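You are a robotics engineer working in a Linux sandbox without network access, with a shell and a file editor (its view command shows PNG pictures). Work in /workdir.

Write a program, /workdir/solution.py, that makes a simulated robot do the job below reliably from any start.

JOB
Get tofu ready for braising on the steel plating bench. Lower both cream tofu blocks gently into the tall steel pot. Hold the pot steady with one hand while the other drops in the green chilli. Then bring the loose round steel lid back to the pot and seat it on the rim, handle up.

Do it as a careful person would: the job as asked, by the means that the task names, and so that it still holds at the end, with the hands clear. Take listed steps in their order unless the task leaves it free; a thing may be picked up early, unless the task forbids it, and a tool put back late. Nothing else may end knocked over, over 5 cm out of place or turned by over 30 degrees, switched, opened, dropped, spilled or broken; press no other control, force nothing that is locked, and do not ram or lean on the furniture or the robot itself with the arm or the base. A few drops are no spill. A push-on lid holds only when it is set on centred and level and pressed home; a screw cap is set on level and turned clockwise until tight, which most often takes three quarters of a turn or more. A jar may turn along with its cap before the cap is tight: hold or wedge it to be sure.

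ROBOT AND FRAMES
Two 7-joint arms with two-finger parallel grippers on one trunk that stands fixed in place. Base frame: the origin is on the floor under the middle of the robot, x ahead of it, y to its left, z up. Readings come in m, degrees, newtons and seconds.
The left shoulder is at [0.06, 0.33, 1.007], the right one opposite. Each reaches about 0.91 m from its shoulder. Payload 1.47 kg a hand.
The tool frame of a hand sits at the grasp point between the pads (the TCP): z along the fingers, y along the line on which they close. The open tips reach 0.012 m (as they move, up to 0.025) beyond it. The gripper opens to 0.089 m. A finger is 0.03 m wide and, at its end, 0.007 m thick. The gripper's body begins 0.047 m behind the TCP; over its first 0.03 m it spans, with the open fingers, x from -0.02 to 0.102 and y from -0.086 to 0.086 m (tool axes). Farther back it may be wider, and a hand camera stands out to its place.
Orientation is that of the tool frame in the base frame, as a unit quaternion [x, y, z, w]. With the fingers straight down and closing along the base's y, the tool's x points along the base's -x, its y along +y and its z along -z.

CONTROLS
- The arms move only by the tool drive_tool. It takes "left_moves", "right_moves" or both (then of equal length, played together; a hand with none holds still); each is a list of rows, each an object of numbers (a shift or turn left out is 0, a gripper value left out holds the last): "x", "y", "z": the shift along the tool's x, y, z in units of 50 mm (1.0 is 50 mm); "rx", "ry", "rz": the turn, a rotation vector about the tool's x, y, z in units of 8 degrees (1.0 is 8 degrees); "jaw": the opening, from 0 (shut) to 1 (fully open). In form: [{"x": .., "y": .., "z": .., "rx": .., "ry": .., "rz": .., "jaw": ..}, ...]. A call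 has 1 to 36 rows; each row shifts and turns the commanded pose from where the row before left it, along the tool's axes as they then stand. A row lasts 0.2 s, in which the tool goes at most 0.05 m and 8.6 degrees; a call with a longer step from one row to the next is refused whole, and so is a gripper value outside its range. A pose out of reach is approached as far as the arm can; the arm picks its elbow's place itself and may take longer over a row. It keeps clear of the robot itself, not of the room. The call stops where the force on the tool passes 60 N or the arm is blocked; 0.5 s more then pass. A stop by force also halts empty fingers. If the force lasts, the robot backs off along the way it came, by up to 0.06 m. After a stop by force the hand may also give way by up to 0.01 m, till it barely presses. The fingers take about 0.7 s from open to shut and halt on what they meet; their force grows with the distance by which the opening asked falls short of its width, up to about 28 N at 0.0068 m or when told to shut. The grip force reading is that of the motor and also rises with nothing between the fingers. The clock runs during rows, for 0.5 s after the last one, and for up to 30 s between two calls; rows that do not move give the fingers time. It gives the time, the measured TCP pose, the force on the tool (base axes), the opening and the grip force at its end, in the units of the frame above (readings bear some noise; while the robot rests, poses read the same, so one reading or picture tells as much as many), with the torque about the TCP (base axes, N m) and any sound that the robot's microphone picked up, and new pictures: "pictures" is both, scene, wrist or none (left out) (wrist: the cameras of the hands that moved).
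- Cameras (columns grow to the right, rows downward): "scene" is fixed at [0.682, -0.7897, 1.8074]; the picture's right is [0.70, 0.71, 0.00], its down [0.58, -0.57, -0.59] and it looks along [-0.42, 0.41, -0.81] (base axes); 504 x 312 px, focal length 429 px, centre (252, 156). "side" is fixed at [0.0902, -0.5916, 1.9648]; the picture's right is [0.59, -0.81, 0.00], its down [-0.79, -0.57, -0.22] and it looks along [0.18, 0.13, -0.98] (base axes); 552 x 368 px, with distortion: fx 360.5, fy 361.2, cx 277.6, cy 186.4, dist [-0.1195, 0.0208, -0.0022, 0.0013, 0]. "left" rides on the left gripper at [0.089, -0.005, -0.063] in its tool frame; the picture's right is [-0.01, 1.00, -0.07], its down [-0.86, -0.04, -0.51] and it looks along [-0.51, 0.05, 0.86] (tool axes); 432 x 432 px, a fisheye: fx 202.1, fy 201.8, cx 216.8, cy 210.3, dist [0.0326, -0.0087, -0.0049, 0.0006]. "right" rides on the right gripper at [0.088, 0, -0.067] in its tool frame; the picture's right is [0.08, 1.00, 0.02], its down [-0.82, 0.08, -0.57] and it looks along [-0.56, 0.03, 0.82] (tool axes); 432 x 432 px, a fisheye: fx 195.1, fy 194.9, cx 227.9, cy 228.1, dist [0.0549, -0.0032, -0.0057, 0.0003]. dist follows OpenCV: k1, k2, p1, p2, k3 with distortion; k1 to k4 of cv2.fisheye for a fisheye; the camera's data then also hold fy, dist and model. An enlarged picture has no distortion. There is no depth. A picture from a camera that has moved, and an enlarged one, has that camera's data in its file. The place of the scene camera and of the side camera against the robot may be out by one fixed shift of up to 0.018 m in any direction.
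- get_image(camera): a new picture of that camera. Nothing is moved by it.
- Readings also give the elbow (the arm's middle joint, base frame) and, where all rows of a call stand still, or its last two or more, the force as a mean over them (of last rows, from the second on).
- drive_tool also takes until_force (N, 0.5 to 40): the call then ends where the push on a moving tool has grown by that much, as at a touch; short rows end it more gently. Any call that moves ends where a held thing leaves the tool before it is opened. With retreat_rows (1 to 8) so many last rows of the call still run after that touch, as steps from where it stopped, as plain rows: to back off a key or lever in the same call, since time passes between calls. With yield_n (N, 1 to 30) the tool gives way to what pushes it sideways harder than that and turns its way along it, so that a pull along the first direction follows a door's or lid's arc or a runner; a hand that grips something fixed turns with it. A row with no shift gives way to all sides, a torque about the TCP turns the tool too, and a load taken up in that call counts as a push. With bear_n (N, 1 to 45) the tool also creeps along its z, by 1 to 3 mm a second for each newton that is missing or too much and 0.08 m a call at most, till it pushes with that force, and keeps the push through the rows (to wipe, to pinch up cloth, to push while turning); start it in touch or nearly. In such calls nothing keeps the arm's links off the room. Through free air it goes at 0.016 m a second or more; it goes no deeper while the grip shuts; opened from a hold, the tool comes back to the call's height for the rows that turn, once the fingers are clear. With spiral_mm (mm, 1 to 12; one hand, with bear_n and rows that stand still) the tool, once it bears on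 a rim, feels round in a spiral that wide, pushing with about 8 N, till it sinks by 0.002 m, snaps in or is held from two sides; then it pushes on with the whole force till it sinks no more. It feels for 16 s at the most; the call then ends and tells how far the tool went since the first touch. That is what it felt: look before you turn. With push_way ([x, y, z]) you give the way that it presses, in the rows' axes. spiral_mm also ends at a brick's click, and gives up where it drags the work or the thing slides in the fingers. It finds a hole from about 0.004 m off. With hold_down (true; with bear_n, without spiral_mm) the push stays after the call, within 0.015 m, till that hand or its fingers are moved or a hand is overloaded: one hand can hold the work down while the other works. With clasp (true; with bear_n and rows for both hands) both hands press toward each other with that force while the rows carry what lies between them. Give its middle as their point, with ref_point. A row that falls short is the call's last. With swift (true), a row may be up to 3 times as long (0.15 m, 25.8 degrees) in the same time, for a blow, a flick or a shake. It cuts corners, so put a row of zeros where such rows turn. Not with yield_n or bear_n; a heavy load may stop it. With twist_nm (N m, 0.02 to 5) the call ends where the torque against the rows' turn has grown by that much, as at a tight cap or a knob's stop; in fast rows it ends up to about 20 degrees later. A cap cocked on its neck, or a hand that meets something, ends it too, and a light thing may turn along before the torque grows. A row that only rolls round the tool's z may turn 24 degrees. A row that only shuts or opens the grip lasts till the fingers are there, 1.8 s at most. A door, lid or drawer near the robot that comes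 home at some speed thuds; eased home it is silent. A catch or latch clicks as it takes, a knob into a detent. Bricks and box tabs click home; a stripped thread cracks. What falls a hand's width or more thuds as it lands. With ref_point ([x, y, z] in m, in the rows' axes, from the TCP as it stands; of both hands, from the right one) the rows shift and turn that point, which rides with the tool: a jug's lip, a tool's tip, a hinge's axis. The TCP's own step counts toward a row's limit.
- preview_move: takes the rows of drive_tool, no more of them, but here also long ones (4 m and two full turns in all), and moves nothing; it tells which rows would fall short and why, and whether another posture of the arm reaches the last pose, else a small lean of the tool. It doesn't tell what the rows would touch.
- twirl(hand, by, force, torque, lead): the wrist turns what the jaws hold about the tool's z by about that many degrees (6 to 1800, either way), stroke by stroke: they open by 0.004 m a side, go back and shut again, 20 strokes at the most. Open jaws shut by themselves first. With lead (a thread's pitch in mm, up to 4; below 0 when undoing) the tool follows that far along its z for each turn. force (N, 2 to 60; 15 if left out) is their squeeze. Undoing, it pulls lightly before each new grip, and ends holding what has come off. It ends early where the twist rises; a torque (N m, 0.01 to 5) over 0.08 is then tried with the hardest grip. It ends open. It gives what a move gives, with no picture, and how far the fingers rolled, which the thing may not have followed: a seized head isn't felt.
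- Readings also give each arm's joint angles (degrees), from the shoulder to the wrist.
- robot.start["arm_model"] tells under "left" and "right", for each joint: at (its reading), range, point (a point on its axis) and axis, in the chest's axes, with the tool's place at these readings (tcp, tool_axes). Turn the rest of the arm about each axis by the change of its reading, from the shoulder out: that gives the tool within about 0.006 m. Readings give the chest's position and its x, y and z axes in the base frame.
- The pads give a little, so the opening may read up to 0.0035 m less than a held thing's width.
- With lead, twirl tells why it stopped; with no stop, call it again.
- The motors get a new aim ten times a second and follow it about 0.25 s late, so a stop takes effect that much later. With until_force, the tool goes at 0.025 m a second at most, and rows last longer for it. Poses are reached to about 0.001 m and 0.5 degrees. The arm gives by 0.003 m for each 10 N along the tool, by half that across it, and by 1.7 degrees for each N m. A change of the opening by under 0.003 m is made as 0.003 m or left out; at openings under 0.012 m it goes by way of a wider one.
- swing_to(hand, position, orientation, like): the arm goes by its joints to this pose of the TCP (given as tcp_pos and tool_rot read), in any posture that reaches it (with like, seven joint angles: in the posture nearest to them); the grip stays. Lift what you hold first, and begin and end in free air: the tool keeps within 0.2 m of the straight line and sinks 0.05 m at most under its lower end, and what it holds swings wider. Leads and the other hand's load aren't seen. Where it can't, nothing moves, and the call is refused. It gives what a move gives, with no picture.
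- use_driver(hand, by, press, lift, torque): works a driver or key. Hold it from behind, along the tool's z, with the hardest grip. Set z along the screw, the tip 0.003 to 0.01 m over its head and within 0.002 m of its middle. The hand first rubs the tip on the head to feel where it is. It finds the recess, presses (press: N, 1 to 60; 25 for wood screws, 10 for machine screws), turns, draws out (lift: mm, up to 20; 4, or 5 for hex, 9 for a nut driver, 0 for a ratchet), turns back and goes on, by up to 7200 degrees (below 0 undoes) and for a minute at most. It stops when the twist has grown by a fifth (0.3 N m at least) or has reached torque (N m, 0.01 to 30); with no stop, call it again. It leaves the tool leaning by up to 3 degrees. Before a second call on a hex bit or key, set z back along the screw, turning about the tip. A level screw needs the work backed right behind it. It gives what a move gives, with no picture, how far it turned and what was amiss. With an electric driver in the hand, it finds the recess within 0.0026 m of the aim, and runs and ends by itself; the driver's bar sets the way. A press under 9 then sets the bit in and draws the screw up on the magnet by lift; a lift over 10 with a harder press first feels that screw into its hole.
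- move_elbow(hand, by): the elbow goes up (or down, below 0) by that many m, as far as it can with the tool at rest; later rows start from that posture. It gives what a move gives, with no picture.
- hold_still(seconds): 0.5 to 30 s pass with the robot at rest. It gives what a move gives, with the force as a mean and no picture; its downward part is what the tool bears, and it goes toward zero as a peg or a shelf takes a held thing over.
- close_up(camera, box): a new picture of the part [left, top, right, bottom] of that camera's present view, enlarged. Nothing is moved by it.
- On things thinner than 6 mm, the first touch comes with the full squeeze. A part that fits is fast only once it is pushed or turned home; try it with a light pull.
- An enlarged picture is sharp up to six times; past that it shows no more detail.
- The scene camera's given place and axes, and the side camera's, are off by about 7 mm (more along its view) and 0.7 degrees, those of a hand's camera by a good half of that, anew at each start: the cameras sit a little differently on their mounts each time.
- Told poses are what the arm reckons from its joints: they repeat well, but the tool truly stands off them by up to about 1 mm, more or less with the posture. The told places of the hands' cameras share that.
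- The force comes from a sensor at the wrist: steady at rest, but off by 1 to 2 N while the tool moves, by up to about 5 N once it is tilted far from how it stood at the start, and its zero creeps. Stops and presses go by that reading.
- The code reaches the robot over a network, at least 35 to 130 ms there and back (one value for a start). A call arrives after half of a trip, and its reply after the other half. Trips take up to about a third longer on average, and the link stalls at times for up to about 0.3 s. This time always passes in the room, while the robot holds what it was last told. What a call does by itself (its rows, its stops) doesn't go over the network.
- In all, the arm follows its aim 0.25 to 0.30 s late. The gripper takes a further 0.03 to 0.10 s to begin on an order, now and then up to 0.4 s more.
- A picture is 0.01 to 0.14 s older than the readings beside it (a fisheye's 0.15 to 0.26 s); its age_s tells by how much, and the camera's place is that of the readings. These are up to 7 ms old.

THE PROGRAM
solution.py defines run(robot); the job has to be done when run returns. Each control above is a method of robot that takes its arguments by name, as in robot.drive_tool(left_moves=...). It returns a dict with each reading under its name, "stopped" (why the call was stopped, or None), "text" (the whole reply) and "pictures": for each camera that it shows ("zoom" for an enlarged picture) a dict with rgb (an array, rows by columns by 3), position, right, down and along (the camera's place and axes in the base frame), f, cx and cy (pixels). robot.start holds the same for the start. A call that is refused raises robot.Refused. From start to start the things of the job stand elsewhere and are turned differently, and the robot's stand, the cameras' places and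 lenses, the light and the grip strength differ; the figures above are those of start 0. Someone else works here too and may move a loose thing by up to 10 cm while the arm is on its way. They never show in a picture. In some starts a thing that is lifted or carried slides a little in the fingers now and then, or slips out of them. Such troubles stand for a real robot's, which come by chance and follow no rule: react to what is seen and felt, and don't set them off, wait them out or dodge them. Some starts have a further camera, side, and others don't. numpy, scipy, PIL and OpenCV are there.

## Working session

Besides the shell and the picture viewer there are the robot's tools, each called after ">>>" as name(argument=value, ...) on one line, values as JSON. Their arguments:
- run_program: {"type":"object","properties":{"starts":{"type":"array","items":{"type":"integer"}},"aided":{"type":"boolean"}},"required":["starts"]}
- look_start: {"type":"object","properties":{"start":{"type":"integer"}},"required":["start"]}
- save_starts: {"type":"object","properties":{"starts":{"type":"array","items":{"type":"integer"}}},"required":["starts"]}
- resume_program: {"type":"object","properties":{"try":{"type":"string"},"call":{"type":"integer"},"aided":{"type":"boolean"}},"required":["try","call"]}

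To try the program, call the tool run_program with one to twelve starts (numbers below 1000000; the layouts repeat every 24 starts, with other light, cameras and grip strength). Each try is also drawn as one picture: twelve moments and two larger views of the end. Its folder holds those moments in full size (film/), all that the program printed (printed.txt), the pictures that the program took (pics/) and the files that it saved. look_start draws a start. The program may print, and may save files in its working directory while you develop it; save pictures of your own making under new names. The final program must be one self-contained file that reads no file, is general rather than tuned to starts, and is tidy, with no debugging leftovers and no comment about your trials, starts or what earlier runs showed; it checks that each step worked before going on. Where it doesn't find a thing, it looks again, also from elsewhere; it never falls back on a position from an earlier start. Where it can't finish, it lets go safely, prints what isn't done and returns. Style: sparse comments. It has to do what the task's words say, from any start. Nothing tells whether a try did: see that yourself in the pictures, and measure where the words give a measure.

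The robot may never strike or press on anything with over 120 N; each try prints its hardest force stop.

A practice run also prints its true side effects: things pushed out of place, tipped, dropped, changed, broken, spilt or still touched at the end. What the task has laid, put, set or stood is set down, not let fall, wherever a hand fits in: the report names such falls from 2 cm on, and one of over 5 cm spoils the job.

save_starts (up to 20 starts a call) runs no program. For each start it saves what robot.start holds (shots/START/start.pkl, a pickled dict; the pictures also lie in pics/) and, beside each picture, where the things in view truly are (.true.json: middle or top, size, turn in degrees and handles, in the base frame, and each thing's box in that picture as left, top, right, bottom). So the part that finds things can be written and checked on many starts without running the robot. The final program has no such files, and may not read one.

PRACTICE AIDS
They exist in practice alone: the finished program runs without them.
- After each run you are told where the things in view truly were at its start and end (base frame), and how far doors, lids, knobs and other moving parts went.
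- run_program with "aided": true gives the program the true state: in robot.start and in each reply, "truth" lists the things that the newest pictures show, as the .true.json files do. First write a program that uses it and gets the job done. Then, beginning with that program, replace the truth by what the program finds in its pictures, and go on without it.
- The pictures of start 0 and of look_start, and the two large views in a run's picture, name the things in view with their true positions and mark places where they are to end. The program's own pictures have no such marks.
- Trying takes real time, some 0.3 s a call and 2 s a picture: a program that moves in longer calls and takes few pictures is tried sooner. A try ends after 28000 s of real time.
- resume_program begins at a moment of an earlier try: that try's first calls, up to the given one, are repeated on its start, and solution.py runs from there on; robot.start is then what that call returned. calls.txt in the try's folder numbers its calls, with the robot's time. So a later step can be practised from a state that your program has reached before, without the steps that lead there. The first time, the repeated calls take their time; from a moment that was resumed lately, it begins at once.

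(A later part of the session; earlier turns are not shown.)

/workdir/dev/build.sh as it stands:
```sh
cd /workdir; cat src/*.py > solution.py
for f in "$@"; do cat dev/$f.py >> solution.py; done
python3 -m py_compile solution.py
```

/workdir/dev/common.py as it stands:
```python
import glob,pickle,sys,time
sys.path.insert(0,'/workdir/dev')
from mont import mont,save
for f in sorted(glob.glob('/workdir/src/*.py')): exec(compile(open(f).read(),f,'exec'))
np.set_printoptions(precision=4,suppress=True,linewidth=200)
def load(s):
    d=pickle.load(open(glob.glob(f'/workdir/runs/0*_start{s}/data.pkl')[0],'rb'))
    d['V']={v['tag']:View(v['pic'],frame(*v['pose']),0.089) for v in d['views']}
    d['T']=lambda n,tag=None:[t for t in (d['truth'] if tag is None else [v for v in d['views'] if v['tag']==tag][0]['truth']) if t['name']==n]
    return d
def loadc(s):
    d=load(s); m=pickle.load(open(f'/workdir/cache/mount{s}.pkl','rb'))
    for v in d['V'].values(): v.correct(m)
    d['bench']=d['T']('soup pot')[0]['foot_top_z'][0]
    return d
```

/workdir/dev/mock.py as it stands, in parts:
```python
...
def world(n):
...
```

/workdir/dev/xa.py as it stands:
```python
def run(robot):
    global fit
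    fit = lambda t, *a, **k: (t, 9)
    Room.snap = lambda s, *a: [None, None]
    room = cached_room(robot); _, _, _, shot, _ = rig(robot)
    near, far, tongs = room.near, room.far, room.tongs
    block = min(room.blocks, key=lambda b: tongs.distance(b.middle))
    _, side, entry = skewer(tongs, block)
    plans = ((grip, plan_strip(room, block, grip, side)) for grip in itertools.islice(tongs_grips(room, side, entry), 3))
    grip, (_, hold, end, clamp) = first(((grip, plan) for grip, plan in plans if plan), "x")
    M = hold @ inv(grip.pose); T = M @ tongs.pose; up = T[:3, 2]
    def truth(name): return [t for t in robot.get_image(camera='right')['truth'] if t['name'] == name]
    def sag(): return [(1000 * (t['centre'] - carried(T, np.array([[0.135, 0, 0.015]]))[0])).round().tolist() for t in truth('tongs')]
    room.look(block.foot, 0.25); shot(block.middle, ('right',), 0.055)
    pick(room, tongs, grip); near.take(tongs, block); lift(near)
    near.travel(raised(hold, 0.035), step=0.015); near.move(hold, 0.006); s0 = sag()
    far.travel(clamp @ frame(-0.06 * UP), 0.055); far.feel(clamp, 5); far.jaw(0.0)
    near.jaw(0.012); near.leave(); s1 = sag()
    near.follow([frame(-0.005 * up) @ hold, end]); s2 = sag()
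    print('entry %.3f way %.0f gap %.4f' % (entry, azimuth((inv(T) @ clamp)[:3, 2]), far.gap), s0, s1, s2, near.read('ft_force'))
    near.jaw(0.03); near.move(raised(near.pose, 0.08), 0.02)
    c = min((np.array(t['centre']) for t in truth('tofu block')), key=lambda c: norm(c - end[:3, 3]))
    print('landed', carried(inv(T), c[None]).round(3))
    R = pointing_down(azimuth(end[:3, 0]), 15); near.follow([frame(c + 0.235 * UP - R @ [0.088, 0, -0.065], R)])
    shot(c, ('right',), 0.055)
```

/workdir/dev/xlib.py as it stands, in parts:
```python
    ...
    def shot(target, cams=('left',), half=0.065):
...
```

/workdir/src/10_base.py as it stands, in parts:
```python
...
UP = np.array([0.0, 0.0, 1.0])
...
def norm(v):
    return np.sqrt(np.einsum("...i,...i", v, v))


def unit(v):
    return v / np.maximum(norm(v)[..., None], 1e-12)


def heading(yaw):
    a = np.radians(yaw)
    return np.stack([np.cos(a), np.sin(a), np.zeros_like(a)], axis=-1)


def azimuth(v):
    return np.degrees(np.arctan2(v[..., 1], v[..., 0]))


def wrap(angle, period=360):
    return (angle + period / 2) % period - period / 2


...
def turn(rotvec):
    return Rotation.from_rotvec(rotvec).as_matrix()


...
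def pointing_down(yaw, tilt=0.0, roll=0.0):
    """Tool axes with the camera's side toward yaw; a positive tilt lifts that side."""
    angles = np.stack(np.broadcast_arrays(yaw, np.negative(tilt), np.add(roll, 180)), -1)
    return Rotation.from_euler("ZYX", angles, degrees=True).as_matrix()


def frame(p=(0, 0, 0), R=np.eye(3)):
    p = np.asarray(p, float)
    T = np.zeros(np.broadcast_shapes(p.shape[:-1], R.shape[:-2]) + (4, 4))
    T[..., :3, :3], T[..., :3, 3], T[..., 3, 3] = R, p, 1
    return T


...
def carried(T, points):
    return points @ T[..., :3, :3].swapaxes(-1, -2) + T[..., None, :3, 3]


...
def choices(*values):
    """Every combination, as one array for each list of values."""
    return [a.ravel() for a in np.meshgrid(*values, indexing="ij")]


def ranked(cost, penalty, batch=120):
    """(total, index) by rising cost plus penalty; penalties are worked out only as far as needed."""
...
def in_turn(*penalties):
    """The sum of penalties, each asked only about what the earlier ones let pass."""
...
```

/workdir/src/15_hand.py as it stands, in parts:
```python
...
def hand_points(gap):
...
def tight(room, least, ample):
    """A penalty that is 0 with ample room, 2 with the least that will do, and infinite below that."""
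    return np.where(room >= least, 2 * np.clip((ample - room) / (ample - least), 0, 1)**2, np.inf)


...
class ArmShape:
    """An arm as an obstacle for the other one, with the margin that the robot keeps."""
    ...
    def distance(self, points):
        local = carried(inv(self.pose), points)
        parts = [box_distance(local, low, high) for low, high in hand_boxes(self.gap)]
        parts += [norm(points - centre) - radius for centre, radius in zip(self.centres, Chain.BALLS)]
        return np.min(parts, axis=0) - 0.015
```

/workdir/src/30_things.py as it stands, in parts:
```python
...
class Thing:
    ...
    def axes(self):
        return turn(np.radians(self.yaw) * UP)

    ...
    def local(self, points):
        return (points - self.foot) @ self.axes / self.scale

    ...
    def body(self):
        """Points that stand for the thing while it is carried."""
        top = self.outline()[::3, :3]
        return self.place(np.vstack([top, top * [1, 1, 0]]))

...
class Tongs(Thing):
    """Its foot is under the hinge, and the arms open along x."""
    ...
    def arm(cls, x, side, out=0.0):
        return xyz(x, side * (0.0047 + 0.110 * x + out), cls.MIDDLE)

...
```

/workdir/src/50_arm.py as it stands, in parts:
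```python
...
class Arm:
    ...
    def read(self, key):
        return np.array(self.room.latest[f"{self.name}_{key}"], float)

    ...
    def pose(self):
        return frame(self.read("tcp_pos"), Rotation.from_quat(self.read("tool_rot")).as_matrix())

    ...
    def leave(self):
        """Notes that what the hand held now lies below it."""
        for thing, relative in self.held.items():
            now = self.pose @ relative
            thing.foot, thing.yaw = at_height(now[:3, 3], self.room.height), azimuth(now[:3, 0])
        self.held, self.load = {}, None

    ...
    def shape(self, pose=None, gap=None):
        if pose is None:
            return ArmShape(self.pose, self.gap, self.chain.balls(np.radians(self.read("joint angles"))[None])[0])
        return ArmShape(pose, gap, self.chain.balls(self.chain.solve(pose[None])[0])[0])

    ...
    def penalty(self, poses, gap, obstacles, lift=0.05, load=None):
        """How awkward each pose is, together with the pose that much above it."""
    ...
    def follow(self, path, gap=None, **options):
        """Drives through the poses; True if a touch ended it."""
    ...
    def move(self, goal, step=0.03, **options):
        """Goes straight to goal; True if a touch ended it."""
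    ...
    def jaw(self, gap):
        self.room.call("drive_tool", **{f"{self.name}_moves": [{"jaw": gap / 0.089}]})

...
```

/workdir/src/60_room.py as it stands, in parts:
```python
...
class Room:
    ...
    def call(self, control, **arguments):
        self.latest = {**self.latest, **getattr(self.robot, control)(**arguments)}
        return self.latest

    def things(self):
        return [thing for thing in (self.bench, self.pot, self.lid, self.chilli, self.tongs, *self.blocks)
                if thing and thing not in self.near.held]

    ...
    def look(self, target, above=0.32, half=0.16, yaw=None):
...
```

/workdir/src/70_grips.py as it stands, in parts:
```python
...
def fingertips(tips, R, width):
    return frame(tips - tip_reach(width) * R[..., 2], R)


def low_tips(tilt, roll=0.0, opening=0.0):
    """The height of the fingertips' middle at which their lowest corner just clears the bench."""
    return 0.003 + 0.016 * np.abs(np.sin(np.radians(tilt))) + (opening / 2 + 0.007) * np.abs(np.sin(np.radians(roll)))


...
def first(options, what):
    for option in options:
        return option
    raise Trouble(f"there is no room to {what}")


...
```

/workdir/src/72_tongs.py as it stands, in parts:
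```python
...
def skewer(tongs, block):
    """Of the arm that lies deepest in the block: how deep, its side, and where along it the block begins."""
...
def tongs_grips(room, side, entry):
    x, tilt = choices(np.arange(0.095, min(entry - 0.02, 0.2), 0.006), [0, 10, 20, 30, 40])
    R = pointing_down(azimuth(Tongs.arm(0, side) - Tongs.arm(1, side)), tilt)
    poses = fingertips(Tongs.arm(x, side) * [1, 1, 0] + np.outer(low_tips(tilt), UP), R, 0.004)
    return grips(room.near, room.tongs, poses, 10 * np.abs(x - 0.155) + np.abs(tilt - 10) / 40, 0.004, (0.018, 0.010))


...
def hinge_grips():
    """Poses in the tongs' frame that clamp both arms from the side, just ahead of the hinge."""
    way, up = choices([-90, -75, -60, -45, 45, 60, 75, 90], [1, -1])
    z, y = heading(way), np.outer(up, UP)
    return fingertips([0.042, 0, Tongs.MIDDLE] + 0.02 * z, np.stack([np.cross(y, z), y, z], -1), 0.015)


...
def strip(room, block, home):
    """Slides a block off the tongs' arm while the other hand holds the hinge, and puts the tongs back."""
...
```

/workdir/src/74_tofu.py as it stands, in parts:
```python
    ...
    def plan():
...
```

>>> run_program(starts=[134,137,121,8,22], aided=true)

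```text
start 134: the program ran to its end; ended at 43 s after 26 calls; force stops 0; side effects: tongs was pushed out of place; tongs is still touched; picture: runs/027_start134/film.png
truly, at the start (base frame, m): tofu block middle [0.565, -0.299, 0.827]; soup pot middle [0.384, -0.392, 0.902], turned -111.0 degrees; tofu block middle [0.648, -0.2, 0.829]; chilli middle [0.588, -0.092, 0.822], turned -142.0 degrees; pot lid middle [0.12, -0.682, 0.832], turned 57.0 degrees
truly, at the end (base frame, m): tofu block middle [0.565, -0.299, 0.827]; soup pot middle [0.384, -0.392, 0.902], turned -111.0 degrees; tofu block middle [0.525, -0.496, 0.827]; chilli middle [0.588, -0.092, 0.822], turned -142.0 degrees; pot lid middle [0.12, -0.682, 0.832], turned 57.0 degrees; tongs middle [0.591, -0.3, 0.881], turned -87.0 degrees; bench cloth middle [0.639, -0.642, 0.814], its own corners [[0.736, -0.595, 0.813], [0.735, -0.596, 0.815], [0.601, -0.741, 0.815], [0.604, -0.743, 0.813]], 53% lying open; takeaway tray middle [0.399, -0.694, 0.836], turned -136.0 degrees; takeaway tray middle [0.399, -0.694, 0.83], turned -136.0 degrees; induction plate heat dial middle [0.692, -0.41, 0.849], turned to 210.0 degrees (shut 210.0, open 0.0); fried spring roll middle [0.528, -0.827, 0.827], turned 136.0 degrees; fried spring roll middle [0.506, -0.852, 0.827], turned 139.0 degrees; fried roll tray middle [0.506, -0.852, 0.822], turned 139.0 degrees; side plate middle [0.735, 0.069, 0.848], turned 169.0 degrees; side plate middle [0.735, 0.069, 0.837], turned -49.0 degrees; side plate middle [0.774, -0.721, 0.826], turned 139.0 degrees
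truly, parts that move: induction plate heat dial turns from 210 (shut) to 0 (open) degrees: 210 at the start, 210 to 210 on the way, 210 at the end
entry 0.208 way 45 gap 0.0296 [[15.0, -5.0, -0.0]] [[15.0, -3.0, -6.0]] [[14.0, -4.0, -6.0]] [1.6 1.  0.2]
landed [[ 0.34  -0.061  0.033]]

start 137: the program ran to its end; ended at 45 s after 26 calls; force stops 0; side effects: tongs was pushed out of place; tongs is still touched; tongs/arm is still touched; picture: runs/027_start137/film.png
truly, at the start (base frame, m): tofu block middle [0.521, -0.342, 0.841]; soup pot middle [0.424, -0.532, 0.916], turned 113.0 degrees; tofu block middle [0.615, -0.251, 0.841]; chilli middle [0.301, -0.364, 0.836], turned 3.0 degrees; pot lid middle [0.115, -0.644, 0.846], turned 74.0 degrees
truly, at the end (base frame, m): tofu block middle [0.521, -0.342, 0.841]; soup pot middle [0.424, -0.532, 0.916], turned 113.0 degrees; tofu block middle [0.528, -0.274, 0.841]; chilli middle [0.301, -0.364, 0.836], turned 3.0 degrees; pot lid middle [0.115, -0.644, 0.846], turned 74.0 degrees; tongs middle [0.549, -0.012, 0.886], turned -73.0 degrees; induction plate heat dial middle [0.638, -0.464, 0.862], turned to 210.0 degrees (shut 210.0, open 0.0); side plate middle [0.749, 0.008, 0.861], turned 120.0 degrees; side plate middle [0.749, 0.007, 0.85], turned -98.0 degrees; side plate middle [0.75, 0.007, 0.839], turned 115.0 degrees; induction plate middle [0.817, -0.537, 0.858], turned -136.0 degrees; sizzle plate middle [0.831, -0.551, 0.909], turned 134.0 degrees; sizzle board middle [0.71, -0.074, 0.624], turned -102.0 degrees; rice bowl middle [0.883, 0.141, 0.864], turned -23.0 degrees; rice bowl middle [0.884, 0.141, 0.85], turned 177.0 degrees; bench cloth middle [0.563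, -0.691, 0.827], its own corners [[0.665, -0.652, 0.826], [0.664, -0.653, 0.828], [0.517, -0.786, 0.828], [0.519, -0.788, 0.826]], 53% lying open
truly, parts that move: induction plate heat dial turns from 210 (shut) to 0 (open) degrees: 210 at the start, 210 to 210 on the way, 210 at the end
entry 0.178 way -45 gap 0.0179 [[15.0, 4.0, -2.0]] [[15.0, 5.0, -3.0]] [[15.0, 5.0, -2.0]] [ 0.2 -0.5  0. ]
landed [[ 0.383 -0.08   0.038]]

start 121: the program ran to its end; ended at 47 s after 27 calls; force stops 0; side effects: tongs was pushed out of place; tongs is still touched; tongs/arm is still touched; picture: runs/027_start121/film.png
truly, at the start (base frame, m): tofu block middle [0.534, -0.345, 0.827]; soup pot middle [0.403, -0.518, 0.902], turned 144.0 degrees; tofu block middle [0.629, -0.252, 0.827]; chilli middle [0.536, -0.165, 0.822], turned -124.0 degrees; pot lid middle [0.159, -0.637, 0.832], turned 115.0 degrees
truly, at the end (base frame, m): tofu block middle [0.534, -0.345, 0.827]; soup pot middle [0.403, -0.518, 0.902], turned 144.0 degrees; tofu block middle [0.673, -0.302, 0.827]; chilli middle [0.557, -0.26, 0.819], turned -136.0 degrees; pot lid middle [0.159, -0.637, 0.832], turned 115.0 degrees; tongs middle [0.565, -0.019, 0.887], turned -52.0 degrees; induction plate heat dial middle [0.652, -0.466, 0.849], turned to 210.0 degrees (shut 210.0, open 0.0); sizzle plate middle [0.846, -0.55, 0.895], turned 134.0 degrees; induction plate middle [0.832, -0.536, 0.844], turned -136.0 degrees; side plate middle [0.762, -0.002, 0.847], turned -151.0 degrees; side plate middle [0.762, -0.002, 0.836], turned -9.0 degrees; side plate middle [0.763, -0.001, 0.825], turned -156.0 degrees; sizzle board middle [0.945, -0.114, 0.92], turned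 155.0 degrees; sizzle board middle [0.944, -0.114, 0.896], turned 154.0 degrees; sizzle board middle [0.944, -0.115, 0.872], turned 154.0 degrees; sizzle board middle [0.944, -0.115, 0.848], turned 154.0 degrees
truly, parts that move: induction plate heat dial turns from 210 (shut) to 0 (open) degrees: 210 at the start, 210 to 210 on the way, 210 at the end
entry 0.164 way -60 gap 0.0179 [[12.0, 10.0, -0.0]] [[12.0, 10.0, -1.0]] [[13.0, 10.0, -0.0]] [-0.1  0.1 -0.3]
landed [[ 0.426 -0.071  0.068]]

start 8: the program ran to its end; ended at 48 s after 26 calls; force stops 0; side effects: tongs was pushed out of place; tongs is still touched; tongs/arm is still touched; picture: runs/027_start8/film.png
truly, at the start (base frame, m): tofu block middle [0.547, -0.304, 0.835]; soup pot middle [0.452, -0.454, 0.91], turned 123.0 degrees; tofu block middle [0.632, -0.207, 0.836]; chilli middle [0.573, -0.16, 0.83], turned 24.0 degrees; pot lid middle [0.146, -0.641, 0.84], turned -106.0 degrees
truly, at the end (base frame, m): tofu block middle [0.547, -0.304, 0.835]; soup pot middle [0.452, -0.454, 0.91], turned 123.0 degrees; tofu block middle [0.66, -0.301, 0.835]; chilli middle [0.563, -0.14, 0.829], turned 26.0 degrees; pot lid middle [0.146, -0.641, 0.84], turned -106.0 degrees; tongs middle [0.547, -0.138, 0.883], turned -57.0 degrees; induction plate heat dial middle [0.674, -0.415, 0.857], turned to 210.0 degrees (shut 210.0, open 0.0); sizzle plate middle [0.874, -0.484, 0.903], turned 139.0 degrees; induction plate middle [0.859, -0.471, 0.853], turned -131.0 degrees; side plate middle [0.532, -0.217, 0.666], turned -97.0 degrees; side plate middle [0.748, 0.068, 0.855], turned 137.0 degrees; side plate middle [0.748, 0.068, 0.844], turned -82.0 degrees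; side plate middle [0.533, -0.217, 0.644], turned 168.0 degrees; side plate middle [0.75, 0.068, 0.834], turned 132.0 degrees; side plate middle [0.533, -0.216, 0.633], turned -76.0 degrees; side plate middle [0.533, -0.217, 0.622], turned -48.0 degrees
truly, parts that move: induction plate heat dial turns from 210 (shut) to 0 (open) degrees: 210 at the start, 210 to 210 on the way, 210 at the end
entry 0.236 way 90 gap 0.0179 [[17.0, 3.0, 1.0]] [[16.0, 4.0, -5.0]] [[17.0, 3.0, -4.0]] [-0.1  1.2  0. ]
landed [[0.346 0.021 0.021]]

start 22: the program ran to its end; ended at 46 s after 26 calls; force stops 0; side effects: tongs was pushed out of place; tongs is still touched; tongs/arm is still touched; picture: runs/027_start22/film.png
truly, at the start (base frame, m): tofu block middle [0.57, -0.284, 0.839]; soup pot middle [0.43, -0.391, 0.915], turned 58.0 degrees; tofu block middle [0.656, -0.186, 0.84]; chilli middle [0.694, -0.07, 0.835], turned 177.0 degrees; pot lid middle [0.234, -0.567, 0.845], turned 61.0 degrees
truly, at the end (base frame, m): tofu block middle [0.57, -0.284, 0.839]; soup pot middle [0.43, -0.391, 0.915], turned 58.0 degrees; tofu block middle [0.623, -0.146, 0.84]; chilli middle [0.694, -0.07, 0.835], turned 177.0 degrees; pot lid middle [0.234, -0.567, 0.845], turned 61.0 degrees; tongs middle [0.541, 0.043, 0.898], turned -50.0 degrees; induction plate heat dial middle [0.697, -0.395, 0.861], turned to 210.0 degrees (shut 210.0, open 0.0); side plate middle [0.751, 0.086, 0.86], turned 114.0 degrees; side plate middle [0.751, 0.085, 0.849], turned -104.0 degrees; side plate middle [0.752, 0.085, 0.838], turned 109.0 degrees; side plate middle [0.547, -0.187, 0.67], turned -131.0 degrees; induction plate middle [0.882, -0.451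, 0.857], turned -131.0 degrees; side plate middle [0.548, -0.188, 0.648], turned 134.0 degrees; sizzle plate middle [0.897, -0.465, 0.908], turned 139.0 degrees; sizzle board middle [0.965, 0.001, 0.932], turned 177.0 degrees; sizzle board middle [0.964, 0.001, 0.908], turned 177.0 degrees
truly, parts that move: induction plate heat dial turns from 210 (shut) to 0 (open) degrees: 210 at the start, 210 to 210 on the way, 210 at the end
entry 0.168 way -75 gap 0.0180 [[12.0, 9.0, -3.0]] [[12.0, 9.0, -4.0]] [[13.0, 8.0, -2.0]] [-0.6  0.2 -0.4]
landed [[ 0.344 -0.039  0.034]]
```

```bash
cd /workdir && python3 -c "
import cv2,numpy as np,glob
F=sorted(glob.glob('runs/027_*/strip.png')); print(F)
cv2.imwrite('v/a.png',np.hstack([np.vstack(np.hsplit(cv2.imread(f),2)) for f in F]))"
```

```text
['runs/027_start121/strip.png', 'runs/027_start134/strip.png', 'runs/027_start137/strip.png', 'runs/027_start22/strip.png', 'runs/027_start8/strip.png']
```

View /workdir/v/a.png

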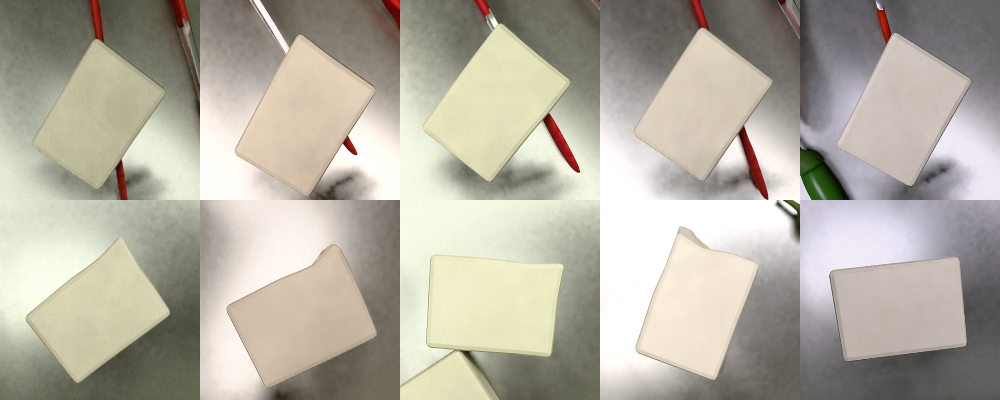

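```bash
cd /workdir
cat > dev/xb.py <<'E'

def holding_grips(block, lengthwise):
    yaw, tilt, roll, ahead = choices([90 * lengthwise, 180 + 90 * lengthwise], [0, 20, 35, 50, -20], [0, 12, -12], [0, 0.008, -0.008, 0.016, -0.016, 0.024, -0.024])
    width = block.size[0 if lengthwise else 1] * block.scale
    tips = ahead[:, None] * heading(yaw) + np.outer(low_tips(tilt, roll, width + 0.01), UP)
    return fingertips(tips, pointing_down(yaw, tilt, roll), width), 30 * np.abs(ahead) + np.abs(roll) / 15, width

def plan_b(room, block, grip, side):
    near, far, tongs = room.near, room.far, room.tongs
    hold = inv(block.pose) @ grip.pose
    along = block.axes.T @ tongs.axes @ unit(Tongs.arm(1, side) - Tongs.arm(0, side))
    load = carried(inv(grip.pose), np.vstack([tongs.body(), block.body()]))
    clamps, costs, widths = [], [], []
    for lengthwise in (0, 1):
        poses, cost, width = holding_grips(block, lengthwise)
        points = carried(block.pose @ poses, hand_points(width + 0.008))
        cost = cost + tight(tongs.distance(points).min(1), 0.002, 0.006) + tight(ArmShape(grip.pose, 0.004, []).distance(points).min(1), 0.002, 0.03)
        ok = np.isfinite(cost); clamps += list(poses[ok]); costs += list(cost[ok]); widths += [width] * ok.sum()
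    clamps, costs = np.array(clamps), np.array(costs)
    if not len(costs): return None
    spots = room.spots(block.foot, 0.35, 0.045, [block, tongs])
    k, yaw = choices(np.arange(len(spots)), block.yaw + np.arange(-180, 180, 15))
    stands = frame(spots[k], turn(np.outer(np.radians(yaw), UP)))
    fixed = [thing for thing in room.things() if thing not in (block, tongs)]
    cost = tight(0.9 - norm(spots[k] - far.chain.shoulder), 0, 0.25) + np.abs(yaw - block.yaw) / 300
    def clamp_costs(some, obstacles):
        options = (stands[some, None] @ clamps).reshape(-1, 4, 4)
        reach = norm(options[:, :3, 3] - 0.247 * options[:, :3, 2] - far.chain.shoulder)
        c = in_turn(lambda i: np.where(reach[i] < 0.7, 0, np.inf), lambda i: far.penalty(options[i], 0.06, obstacles, 0.04))(np.arange(len(options)))
        return c.reshape(len(some), -1) + costs
    found = ranked(cost, in_turn(lambda some: near.penalty(stands[some] @ hold, 0.02, fixed, load=load),
                                 lambda some: near.penalty(stands[some] @ frame(-0.11 * along) @ hold, 0.02, fixed, load=load),
                                 lambda some: clamp_costs(some, fixed).min(1)), 60)
    plans = []
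    for total, best in itertools.islice(found, 30):
        c = clamp_costs([best], fixed + [near.shape(stands[best] @ hold, 0.02)])[0]
        if np.isfinite(c.min()): plans.append((total + c.min(), stands[best], stands[best] @ hold, stands[best] @ clamps[c.argmin()], widths[c.argmin()]))
        if len(plans) == 3: break
    return min(plans, key=lambda plan: plan[0], default=None)

def setup_b(room):
    tongs = room.tongs
    block = min(room.blocks, key=lambda b: tongs.distance(b.middle))
    _, side, entry = skewer(tongs, block)
    grip = first(tongs_grips(room, side, 0.135), 'x')
    return block, side, entry, grip, plan_b(room, block, grip, side)
E
cat > dev/t_b.py <<'E'
from mock import *
exec(open('/workdir/dev/xb.py').read(), vars(common))
for n in map(int,sys.argv[2:]):
    room=world(n); t=time.time()
    if sys.argv[1]=='1': room.blocks=[min(room.blocks,key=lambda b:room.tongs.distance(b.middle))]
    try: block,side,entry,grip,plan=common.setup_b(room)
    except Trouble as e: print(n,e); continue
    if plan is None: print(n,'none'); continue
    c=inv(plan[1])@plan[3]
    print(n,'grip %.1f cost %.1f'%(grip.cost,plan[0]),plan[1][:2,3].round(2),'turn %d'%wrap(azimuth(plan[1][:3,0])-block.yaw),'w',plan[4],'at',c[:2,3].round(3),'tilt %d'%np.degrees(np.arcsin(c[2,0])),'%ds'%(time.time()-t),flush=True)
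E
cd dev; (python3 t_b.py 1 0 1 3 4 5 8 12 13 14 17 19 22 > /tmp/a.txt 2>&1 & python3 t_b.py 2 1 14 17 22 8 > /tmp/b.txt 2>&1; wait; cat /tmp/a.txt; echo; cat /tmp/b.txt)
```

```text
0 none
1 none
3 none
4 none
5 none
8 none
12 none
13 none
14 none
17 grip 0.4 cost 3.8 [ 0.46 -0.23] turn -15 w 0.048 at [0.041 0.005] tilt 49 2s
19 none
22 none

1 none
14 none
17 grip 0.4 cost 4.3 [ 0.46 -0.23] turn -15 w 0.048 at [0.041 0.005] tilt 49 2s
22 none
8 none
```

```bash
cd /workdir/dev && python3 - <<'E'
s=open('xb.py').read()
s=s.replace("    plans = []\n    for total, best in itertools.islice(found, 30):","    plans = []\n    found = list(found); print(len(clamps), len(cost), np.isfinite(near.penalty(stands @ hold, 0.02, fixed, load=load)).sum(), len(found), sorted({int(yaw[b]-block.yaw) for _, b in found}), end=' ')\n    for total, best in itertools.islice(found, 300):")
open('/tmp/xb2.py','w').write(s)
E
sed 's#/workdir/dev/xb.py#/tmp/xb2.py#' t_b.py > t_b2.py; (python3 t_b2.py 1 0 1 3 8 > /tmp/a.txt 2>&1 & python3 t_b2.py 1 14 17 22 19 > /tmp/b.txt 2>&1; wait; cat /tmp/a.txt /tmp/b.txt)
```

```text
0 none
1 none
3 none
27 2568 480 8 [0, 15, 60, 165] 8 none
14 none
12 3504 1490 134 [-180, -165, -120, -105, -90, -30, -15, 0, 15, 30, 45, 60, 75] 17 grip 0.4 cost 3.8 [ 0.46 -0.23] turn -15 w 0.048 at [0.041 0.005] tilt 49 3s
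22 none
19 none
```

```bash
cd /workdir && python3 -c "
import cv2,numpy as np,glob
L=[]
for r in ['027_start134','027_start22','025_start137']:
    f=sorted(glob.glob(f'runs/{r}/pics/*zoom.png'))[-1]; im=cv2.imread(f)
    g=cv2.cvtColor(im,cv2.COLOR_BGR2GRAY); g=cv2.createCLAHE(4,(3,3)).apply(g); L.append(cv2.resize(g,(360,360)))
f=sorted(glob.glob('runs/021_start14/pics/*zoom.png'))[-1]; im=cv2.imread(f,0); print(im.shape); L.append(cv2.resize(cv2.createCLAHE(4,(3,3)).apply(im[100:260,200:400]),(450,360),interpolation=cv2.INTER_CUBIC))
cv2.imwrite('v/a.png',np.hstack(L))"; grep -o '"name": "tofu[^}]*}' shots/14/pics/*scene.true.json | head -2; python3 -c "
import json;d=json.load(open('/workdir/shots/14/pics/000_scene.true.json'));d=d if isinstance(d,list) else d.get('things',d)
print([t for t in d if 'tofu' in t['name']][0])"
```

```text
(312, 504)
"name": "tofu block", "centre": [0.565, -0.299, 0.827], "corners": [[0.524, -0.294, 0.828], [0.575, -0.339, 0.828], [0.607, -0.303, 0.826], [0.555, -0.258, 0.828]], "top_z": 0.842, "box": [194, 210, 223, 237]}
"name": "tofu block", "centre": [0.648, -0.2, 0.829], "corners": [[0.607, -0.197, 0.827], [0.659, -0.24, 0.83], [0.69, -0.204, 0.83], [0.637, -0.159, 0.828]], "top_z": 0.845, "box": [209, 246, 241, 276]}
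{'name': 'tofu block', 'centre': [0.565, -0.299, 0.827], 'corners': [[0.524, -0.294, 0.828], [0.575, -0.339, 0.828], [0.607, -0.303, 0.826], [0.555, -0.258, 0.828]], 'top_z': 0.842, 'box': [194, 210, 223, 237]}
```

View /workdir/v/a.png

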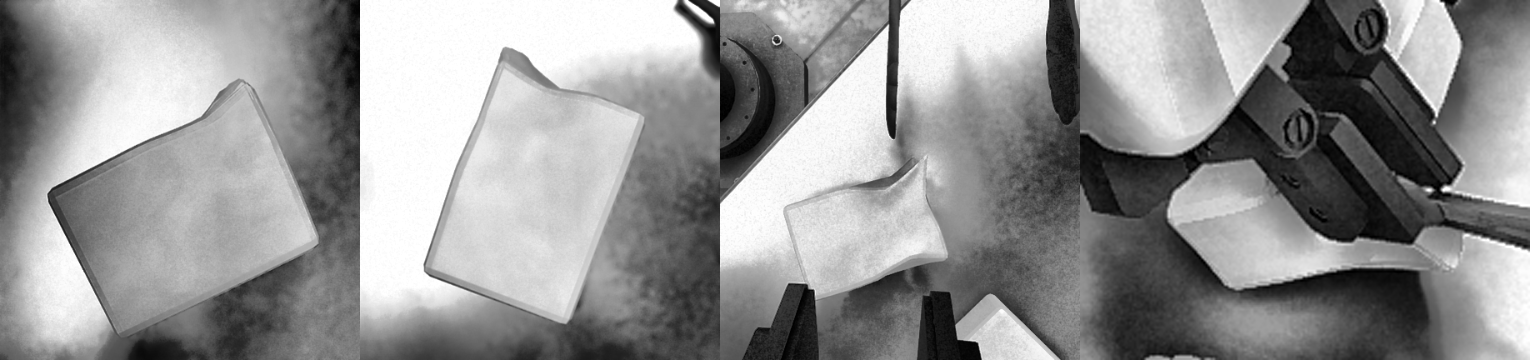

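```bash
cd /workdir
python3 - <<'E'
s=open('/workdir/dev/xa.py').read()
a=s.index("    near.jaw(0.012); near.leave()"); b=s.index("    near.jaw(0.03); near.move(raised")
s=s[:a]+'''    near.jaw(0.016); near.leave()
    along = unit(end[:3, 3] - hold[:3, 3]); lat = np.cross(up, along); f0 = near.read('ft_force'); x0 = tongs.local(grip.pose[:3, 3])[0]
    push = lambda: -(near.read('ft_force') - f0) @ along
    d, out = entry - x0 - 0.025, []
    def about(pose, axis, deg):
        c = carried(T, Tongs.arm(x0 + d, side)[None])[0]
        return frame(c, turn(np.radians(deg) * axis)) @ frame(-c) @ pose
    limit = 4
    while d < norm(end[:3, 3] - hold[:3, 3]) and limit < 11:
        d += 0.004; p = frame(d * along - 0.003 * up) @ hold; near.follow([p]); out.append('%.0f:%.1f' % (1000 * (x0 + d), push()))
        if push() > limit:
            for name, arm, path in [('v', near, [frame(0.01 * up) @ p, frame(-0.006 * up) @ p]), ('l', near, [frame(0.012 * lat) @ p, frame(-0.012 * lat) @ p]),
                                    ('y', near, [about(p, up, 20), about(p, up, -20)]), ('r', near, [about(p, along, 18), about(p, along, -18)]),
                                    ('p', near, [about(p, lat, 15), about(p, lat, -10)]), ('b', near, [frame(-0.015 * along) @ p])]:
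                arm.follow(path * 2 + [p]); out.append('%s%.1f' % (name, push()))
                if push() < 2: break
            else: limit += 3
    print(' '.join(out))
'''+s[b:]
s=s.replace("room.look(block.foot, 0.25); shot(block.middle, ('right',), 0.055)","").replace("; s0 = sag()","")
open('/workdir/dev/xc.py','w').write(s)
E
sed -i 's/fingertips(\[0.042, 0, Tongs.MIDDLE\]/fingertips([0.05, 0, Tongs.MIDDLE]/; s/, -1), 0.015)/, -1), 0.018)/' src/72_tongs.py; bash dev/build.sh world xlib xc
```

```text
(no output)
```

>>> run_program(starts=[134,137,22], aided=true)

```text
start 134: the program ran to its end; ended at 40 s after 19 calls; force stops 0; side effects: tongs was pushed out of place; tongs is still touched; tongs/arm is still touched; picture: runs/028_start134/film.png
truly, at the start (base frame, m): tofu block middle [0.565, -0.299, 0.827]; soup pot middle [0.384, -0.392, 0.902], turned -111.0 degrees; tofu block middle [0.648, -0.2, 0.829]; chilli middle [0.588, -0.092, 0.822], turned -142.0 degrees; pot lid middle [0.12, -0.682, 0.832], turned 57.0 degrees
truly, at the end (base frame, m): tofu block middle [0.565, -0.299, 0.827]; soup pot middle [0.384, -0.392, 0.902], turned -111.0 degrees; tofu block middle [0.537, -0.395, 0.845]; chilli middle [0.588, -0.092, 0.822], turned -142.0 degrees; pot lid middle [0.12, -0.682, 0.832], turned 57.0 degrees; tongs middle [0.592, -0.301, 0.884], turned -87.0 degrees; induction plate heat dial middle [0.692, -0.41, 0.849], turned to 210.0 degrees (shut 210.0, open 0.0); bench cloth middle [0.639, -0.642, 0.814], its own corners [[0.736, -0.595, 0.813], [0.735, -0.596, 0.815], [0.601, -0.741, 0.815], [0.604, -0.743, 0.813]], 53% lying open; takeaway tray middle [0.399, -0.694, 0.836], turned -136.0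 degrees; takeaway tray middle [0.399, -0.694, 0.83], turned -136.0 degrees; side plate middle [0.735, 0.069, 0.848], turned 169.0 degrees; side plate middle [0.735, 0.069, 0.837], turned -49.0 degrees; side plate middle [0.736, 0.07, 0.826], turned 164.0 degrees; rice bowl middle [0.405, -0.341, 0.624], turned 88.0 degrees; rice bowl middle [0.405, -0.341, 0.61], turned -30.0 degrees; sizzle plate middle [0.892, -0.479, 0.896], turned 139.0 degrees
truly, parts that move: induction plate heat dial turns from 210 (shut) to 0 (open) degrees: 210 at the start, 210 to 210 on the way, 210 at the end

landed [[ 0.24  -0.044  0.011]]

start 137: the program crashed; ended at 38 s after 14 calls; force stops 1, the hardest at 69 N; side effects: tongs was pushed out of place; tongs is still touched; tongs/arm is still touched; picture: runs/028_start137/film.png
truly, at the start (base frame, m): tofu block middle [0.521, -0.342, 0.841]; soup pot middle [0.424, -0.532, 0.916], turned 113.0 degrees; tofu block middle [0.615, -0.251, 0.841]; chilli middle [0.301, -0.364, 0.836], turned 3.0 degrees; pot lid middle [0.115, -0.644, 0.846], turned 74.0 degrees
truly, at the end (base frame, m): tofu block middle [0.521, -0.342, 0.841]; soup pot middle [0.424, -0.532, 0.916], turned 113.0 degrees; tofu block middle [0.545, -0.052, 0.855]; chilli middle [0.301, -0.364, 0.836], turned 3.0 degrees; pot lid middle [0.115, -0.644, 0.846], turned 74.0 degrees; tongs middle [0.572, 0.039, 0.884], turned -64.0 degrees; side plate middle [0.749, 0.008, 0.861], turned 120.0 degrees; side plate middle [0.749, 0.007, 0.85], turned -98.0 degrees; side plate middle [0.75, 0.007, 0.839], turned 115.0 degrees; rice bowl middle [0.883, 0.141, 0.864], turned -23.0 degrees; rice bowl middle [0.884, 0.141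, 0.85], turned 177.0 degrees; sizzle board middle [0.71, -0.074, 0.624], turned -102.0 degrees; sizzle board middle [0.708, -0.075, 0.6], turned -102.0 degrees; sizzle board middle [0.709, -0.074, 0.576], turned -102.0 degrees; sauce dish middle [0.855, 0.085, 0.652], turned -96.0 degrees; sauce dish middle [0.854, 0.085, 0.641], turned 134.0 degrees
truly, parts that move: induction plate heat dial turns from 210 (shut) to 0 (open) degrees: 210 at the start, 210 to 210 on the way, 210 at the end
Traceback (most recent call last):
  File "solution.py", line 1594, in run
    d += 0.004; p = frame(d * along - 0.003 * up) @ hold; near.follow([p]); out.append('%.0f:%.1f' % (1000 * (x0 + d), push()))
                                                          ~~~~~~~~~~~^^^^^
  File "solution.py", line 907, in follow
    raise Trouble(stopped)
<run_path>.Trouble: stopped in row 5 (left hand): the force on the tool passed its limit at 69 N (the readings are from after the stop) (hand on the other arm); the commanded pose is now the measured one

start 22: the program crashed; ended at 42 s after 14 calls; force stops 0; side effects: tongs was pushed out of place; tongs is still touched; tongs/arm is still touched; picture: runs/028_start22/film.png
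truly, at the start (base frame, m): tofu block middle [0.57, -0.284, 0.839]; soup pot middle [0.43, -0.391, 0.915], turned 58.0 degrees; tofu block middle [0.656, -0.186, 0.84]; chilli middle [0.694, -0.07, 0.835], turned 177.0 degrees; pot lid middle [0.234, -0.567, 0.845], turned 61.0 degrees
truly, at the end (base frame, m): tofu block middle [0.57, -0.284, 0.839]; soup pot middle [0.43, -0.391, 0.915], turned 58.0 degrees; tofu block middle [0.549, -0.007, 0.874]; chilli middle [0.694, -0.07, 0.835], turned 177.0 degrees; pot lid middle [0.234, -0.567, 0.845], turned 61.0 degrees; tongs middle [0.552, 0.077, 0.904], turned -48.0 degrees; side plate middle [0.751, 0.086, 0.86], turned 114.0 degrees; side plate middle [0.751, 0.085, 0.849], turned -104.0 degrees; side plate middle [0.752, 0.085, 0.838], turned 109.0 degrees; side plate middle [0.547, -0.187, 0.67], turned -131.0 degrees; side plate middle [0.547, -0.188, 0.659], turned 145.0 degrees; side plate middle [0.548, -0.188, 0.648], turned 134.0 degrees; rice bowl middle [0.886, 0.23, 0.862], turned -18.0 degrees; side plate middle [0.549, -0.188, 0.637], turned -110.0 degrees; rice bowl middle [0.887, 0.229, 0.848], turned -178.0 degrees; side plate middle [0.548, -0.188, 0.626], turned -83.0 degrees
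truly, parts that move: induction plate heat dial turns from 210 (shut) to 0 (open) degrees: 210 at the start, 210 to 210 on the way, 210 at the end
Traceback (most recent call last):
  File "solution.py", line 1594, in run
    d += 0.004; p = frame(d * along - 0.003 * up) @ hold; near.follow([p]); out.append('%.0f:%.1f' % (1000 * (x0 + d), push()))
                                                          ~~~~~~~~~~~^^^^^
  File "solution.py", line 907, in follow
    raise Trouble(stopped)
<run_path>.Trouble: stopped in row 6 (right hand): the arm was blocked (hand on the other arm); the commanded pose is now the measured one
```

```bash
cd /workdir && sed -i 's/x0 = tongs.local(grip.pose\[:3, 3\])\[0\]/x0 = (inv(T) @ hold @ frame(0.015 * UP))[0, 3]/' dev/xc.py && bash dev/build.sh world xlib xc
```

```text
(no output)
```

>>> run_program(starts=[134,137,22], aided=true)

```text
start 134: the program ran to its end; ended at 118 s after 53 calls; force stops 0; side effects: tongs was pushed out of place; tongs is still touched; tongs/arm is still touched; picture: runs/029_start134/film.png
truly, at the start (base frame, m): tofu block middle [0.565, -0.299, 0.827]; soup pot middle [0.384, -0.392, 0.902], turned -111.0 degrees; tofu block middle [0.648, -0.2, 0.829]; chilli middle [0.588, -0.092, 0.822], turned -142.0 degrees; pot lid middle [0.12, -0.682, 0.832], turned 57.0 degrees
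truly, at the end (base frame, m): tofu block middle [0.565, -0.299, 0.827]; soup pot middle [0.384, -0.392, 0.902], turned -111.0 degrees; tofu block middle [0.541, -0.412, 0.836]; chilli middle [0.588, -0.092, 0.822], turned -142.0 degrees; pot lid middle [0.12, -0.682, 0.832], turned 57.0 degrees; tongs middle [0.592, -0.301, 0.883], turned -86.0 degrees; induction plate heat dial middle [0.692, -0.41, 0.849], turned to 210.0 degrees (shut 210.0, open 0.0); bench cloth middle [0.639, -0.642, 0.814], its own corners [[0.736, -0.595, 0.813], [0.735, -0.596, 0.815], [0.601, -0.741, 0.815], [0.604, -0.743, 0.813]], 53% lying open; takeaway tray middle [0.399, -0.694, 0.836], turned -136.0 degrees; takeaway tray middle [0.399, -0.694, 0.83], turned -136.0 degrees; side plate middle [0.735, 0.069, 0.848], turned 169.0 degrees; side plate middle [0.735, 0.069, 0.837], turned -49.0 degrees; side plate middle [0.736, 0.07, 0.826], turned 164.0 degrees; rice bowl middle [0.405, -0.341, 0.624], turned 88.0 degrees; sizzle plate middle [0.892, -0.479, 0.896], turned 139.0 degrees; induction plate middle [0.877, -0.466, 0.845], turned -131.0 degrees
truly, parts that move: induction plate heat dial turns from 210 (shut) to 0 (open) degrees: 210 at the start, 210 to 210 on the way, 210 at the end
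187:-0.2 191:-0.0 195:0.7 199:1.0 203:2.8 207:3.9 211:5.1 v4.4 l3.9 y2.9 r1.7 215:3.6 219:6.0 v5.7 l5.5 y4.7 r4.5 p4.9 b5.0 223:6.9 227:9.3 v8.7 l8.7 y7.9 r7.5 p6.1 b7.7 231:10.1 v10.3 l9.3 y5.7 r4.3 p5.0 b6.2
landed [[ 0.26  -0.041  0.01 ]]

start 137: the program crashed; ended at 67 s after 36 calls; force stops 0; side effects: tongs was pushed out of place; tongs is still touched; tongs/arm is still touched; tofu is still touched; picture: runs/029_start137/film.png
truly, at the start (base frame, m): tofu block middle [0.521, -0.342, 0.841]; soup pot middle [0.424, -0.532, 0.916], turned 113.0 degrees; tofu block middle [0.615, -0.251, 0.841]; chilli middle [0.301, -0.364, 0.836], turned 3.0 degrees; pot lid middle [0.115, -0.644, 0.846], turned 74.0 degrees
truly, at the end (base frame, m): tofu block middle [0.521, -0.342, 0.841]; soup pot middle [0.424, -0.532, 0.916], turned 113.0 degrees; tofu block middle [0.52, -0.136, 0.847]; chilli middle [0.301, -0.364, 0.836], turned 3.0 degrees; pot lid middle [0.115, -0.644, 0.846], turned 74.0 degrees; tongs middle [0.551, -0.012, 0.883], turned -72.0 degrees; side plate middle [0.749, 0.008, 0.861], turned 120.0 degrees; side plate middle [0.749, 0.007, 0.85], turned -98.0 degrees; side plate middle [0.75, 0.007, 0.839], turned 115.0 degrees; sizzle board middle [0.71, -0.074, 0.624], turned -102.0 degrees; sizzle board middle [0.708, -0.075, 0.6], turned -102.0 degrees; sizzle board middle [0.709, -0.074, 0.576], turned -102.0 degrees; sizzle board middle [0.709, -0.074, 0.552], turned -102.0 degrees; induction plate heat dial middle [0.638, -0.464, 0.862], turned to 210.0 degrees (shut 210.0, open 0.0); rice bowl middle [0.883, 0.141, 0.864], turned -23.0 degrees; rice bowl middle [0.884, 0.141, 0.85], turned 177.0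 degrees
truly, parts that move: induction plate heat dial turns from 210 (shut) to 0 (open) degrees: 210 at the start, 210 to 210 on the way, 210 at the end
Traceback (most recent call last):
  File "solution.py", line 1599, in run
    arm.follow(path * 2 + [p]); out.append('%s%.1f' % (name, push()))
    ~~~~~~~~~~^^^^^^^^^^^^^^^^
  File "solution.py", line 905, in follow
    raise Dropped(f"the {self.name} hand lost what it held")
<run_path>.Dropped: the right hand lost what it held

start 22: the program ran to its end; ended at 109 s after 67 calls; force stops 0; side effects: tongs was pushed out of place; tongs is still touched; tongs/arm is still touched; picture: runs/029_start22/film.png
truly, at the start (base frame, m): tofu block middle [0.57, -0.284, 0.839]; soup pot middle [0.43, -0.391, 0.915], turned 58.0 degrees; tofu block middle [0.656, -0.186, 0.84]; chilli middle [0.694, -0.07, 0.835], turned 177.0 degrees; pot lid middle [0.234, -0.567, 0.845], turned 61.0 degrees
truly, at the end (base frame, m): tofu block middle [0.57, -0.284, 0.839]; soup pot middle [0.43, -0.391, 0.915], turned 58.0 degrees; tofu block middle [0.609, -0.152, 0.84]; chilli middle [0.694, -0.07, 0.835], turned 177.0 degrees; pot lid middle [0.234, -0.567, 0.845], turned 61.0 degrees; tongs middle [0.541, 0.043, 0.898], turned -51.0 degrees; induction plate heat dial middle [0.697, -0.395, 0.861], turned to 210.0 degrees (shut 210.0, open 0.0); side plate middle [0.751, 0.086, 0.86], turned 114.0 degrees; side plate middle [0.751, 0.085, 0.849], turned -104.0 degrees; side plate middle [0.752, 0.085, 0.838], turned 109.0 degrees; side plate middle [0.547, -0.187, 0.67], turned -131.0 degrees; side plate middle [0.548, -0.188, 0.648], turned 134.0 degrees; induction plate middle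 [0.882, -0.451, 0.857], turned -131.0 degrees; sizzle plate middle [0.897, -0.465, 0.908], turned 139.0 degrees; side plate middle [0.548, -0.188, 0.626], turned -83.0 degrees; sizzle board middle [0.965, 0.001, 0.932], turned 177.0 degrees
truly, parts that move: induction plate heat dial turns from 210 (shut) to 0 (open) degrees: 210 at the start, 210 to 210 on the way, 210 at the end
147:0.2 151:0.1 155:0.5 159:1.4 163:1.9 167:2.7 171:3.3 175:3.9 179:1.6 183:2.0 187:2.2 191:1.8 195:2.4 199:3.5 203:4.7 v3.2 l2.4 y0.7 207:1.9 211:3.6 215:4.7 v3.8 l3.4 y3.0 r2.8 p2.4 b2.2 219:5.3 223:7.2 v6.5 l5.9 y0.0 227:0.1 231:1.1 235:0.6 239:0.5 243:1.0 247:0.6 251:0.8 255:0.7 259:2.0 263:1.3 267:1.6 271:2.5 275:3.5 279:0.2 283:0.2 287:0.4
landed [[ 0.34  -0.054  0.033]]
```

```bash
cd /workdir && python3 -c "
import cv2,numpy as np,glob
L=[]
for r in ['029_start134','029_start22']:
    f=sorted(glob.glob(f'runs/{r}/pics/*zoom.png'))[-1]; L.append(cv2.resize(cv2.imread(f),(300,300)))
cv2.imwrite('v/a.png',np.hstack(L))"
```

```text
(no output)
```

View /workdir/v/a.png

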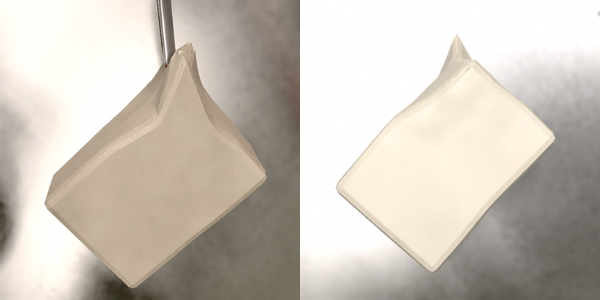

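```bash
cd /workdir
python3 - <<'E'
s=open('/workdir/dev/xa.py').read()
a=s.index("    near.follow([frame(-0.005 * up) @ hold, end])"); b=s.index("    print('entry")
s=s[:a]+'''    near.follow([frame(-0.005 * up) @ hold])
    along = T[:3, :3] @ unit(Tongs.arm(1, side) - Tongs.arm(0, side)); x0 = (inv(T) @ hold @ frame(0.015 * UP))[0, 3]
    pull = -(0.295 - x0) * along @ far.pose[:3, :3] / 0.05; n = int(norm(pull) / 2.99) + 1
    r = room.call('drive_tool', left_moves=[dict(zip('xyz', (pull / n).tolist()))] * n, swift=True); s2 = (r['stopped'], n, round(x0, 3), (far.pose - clamp)[:3, 3] @ along)
'''+s[b:]
s=s.replace("room.look(block.foot, 0.25); shot(block.middle, ('right',), 0.055)","")
open('/workdir/dev/xc.py','w').write(s)
E
bash dev/build.sh world xlib xc
```

```text
(no output)
```

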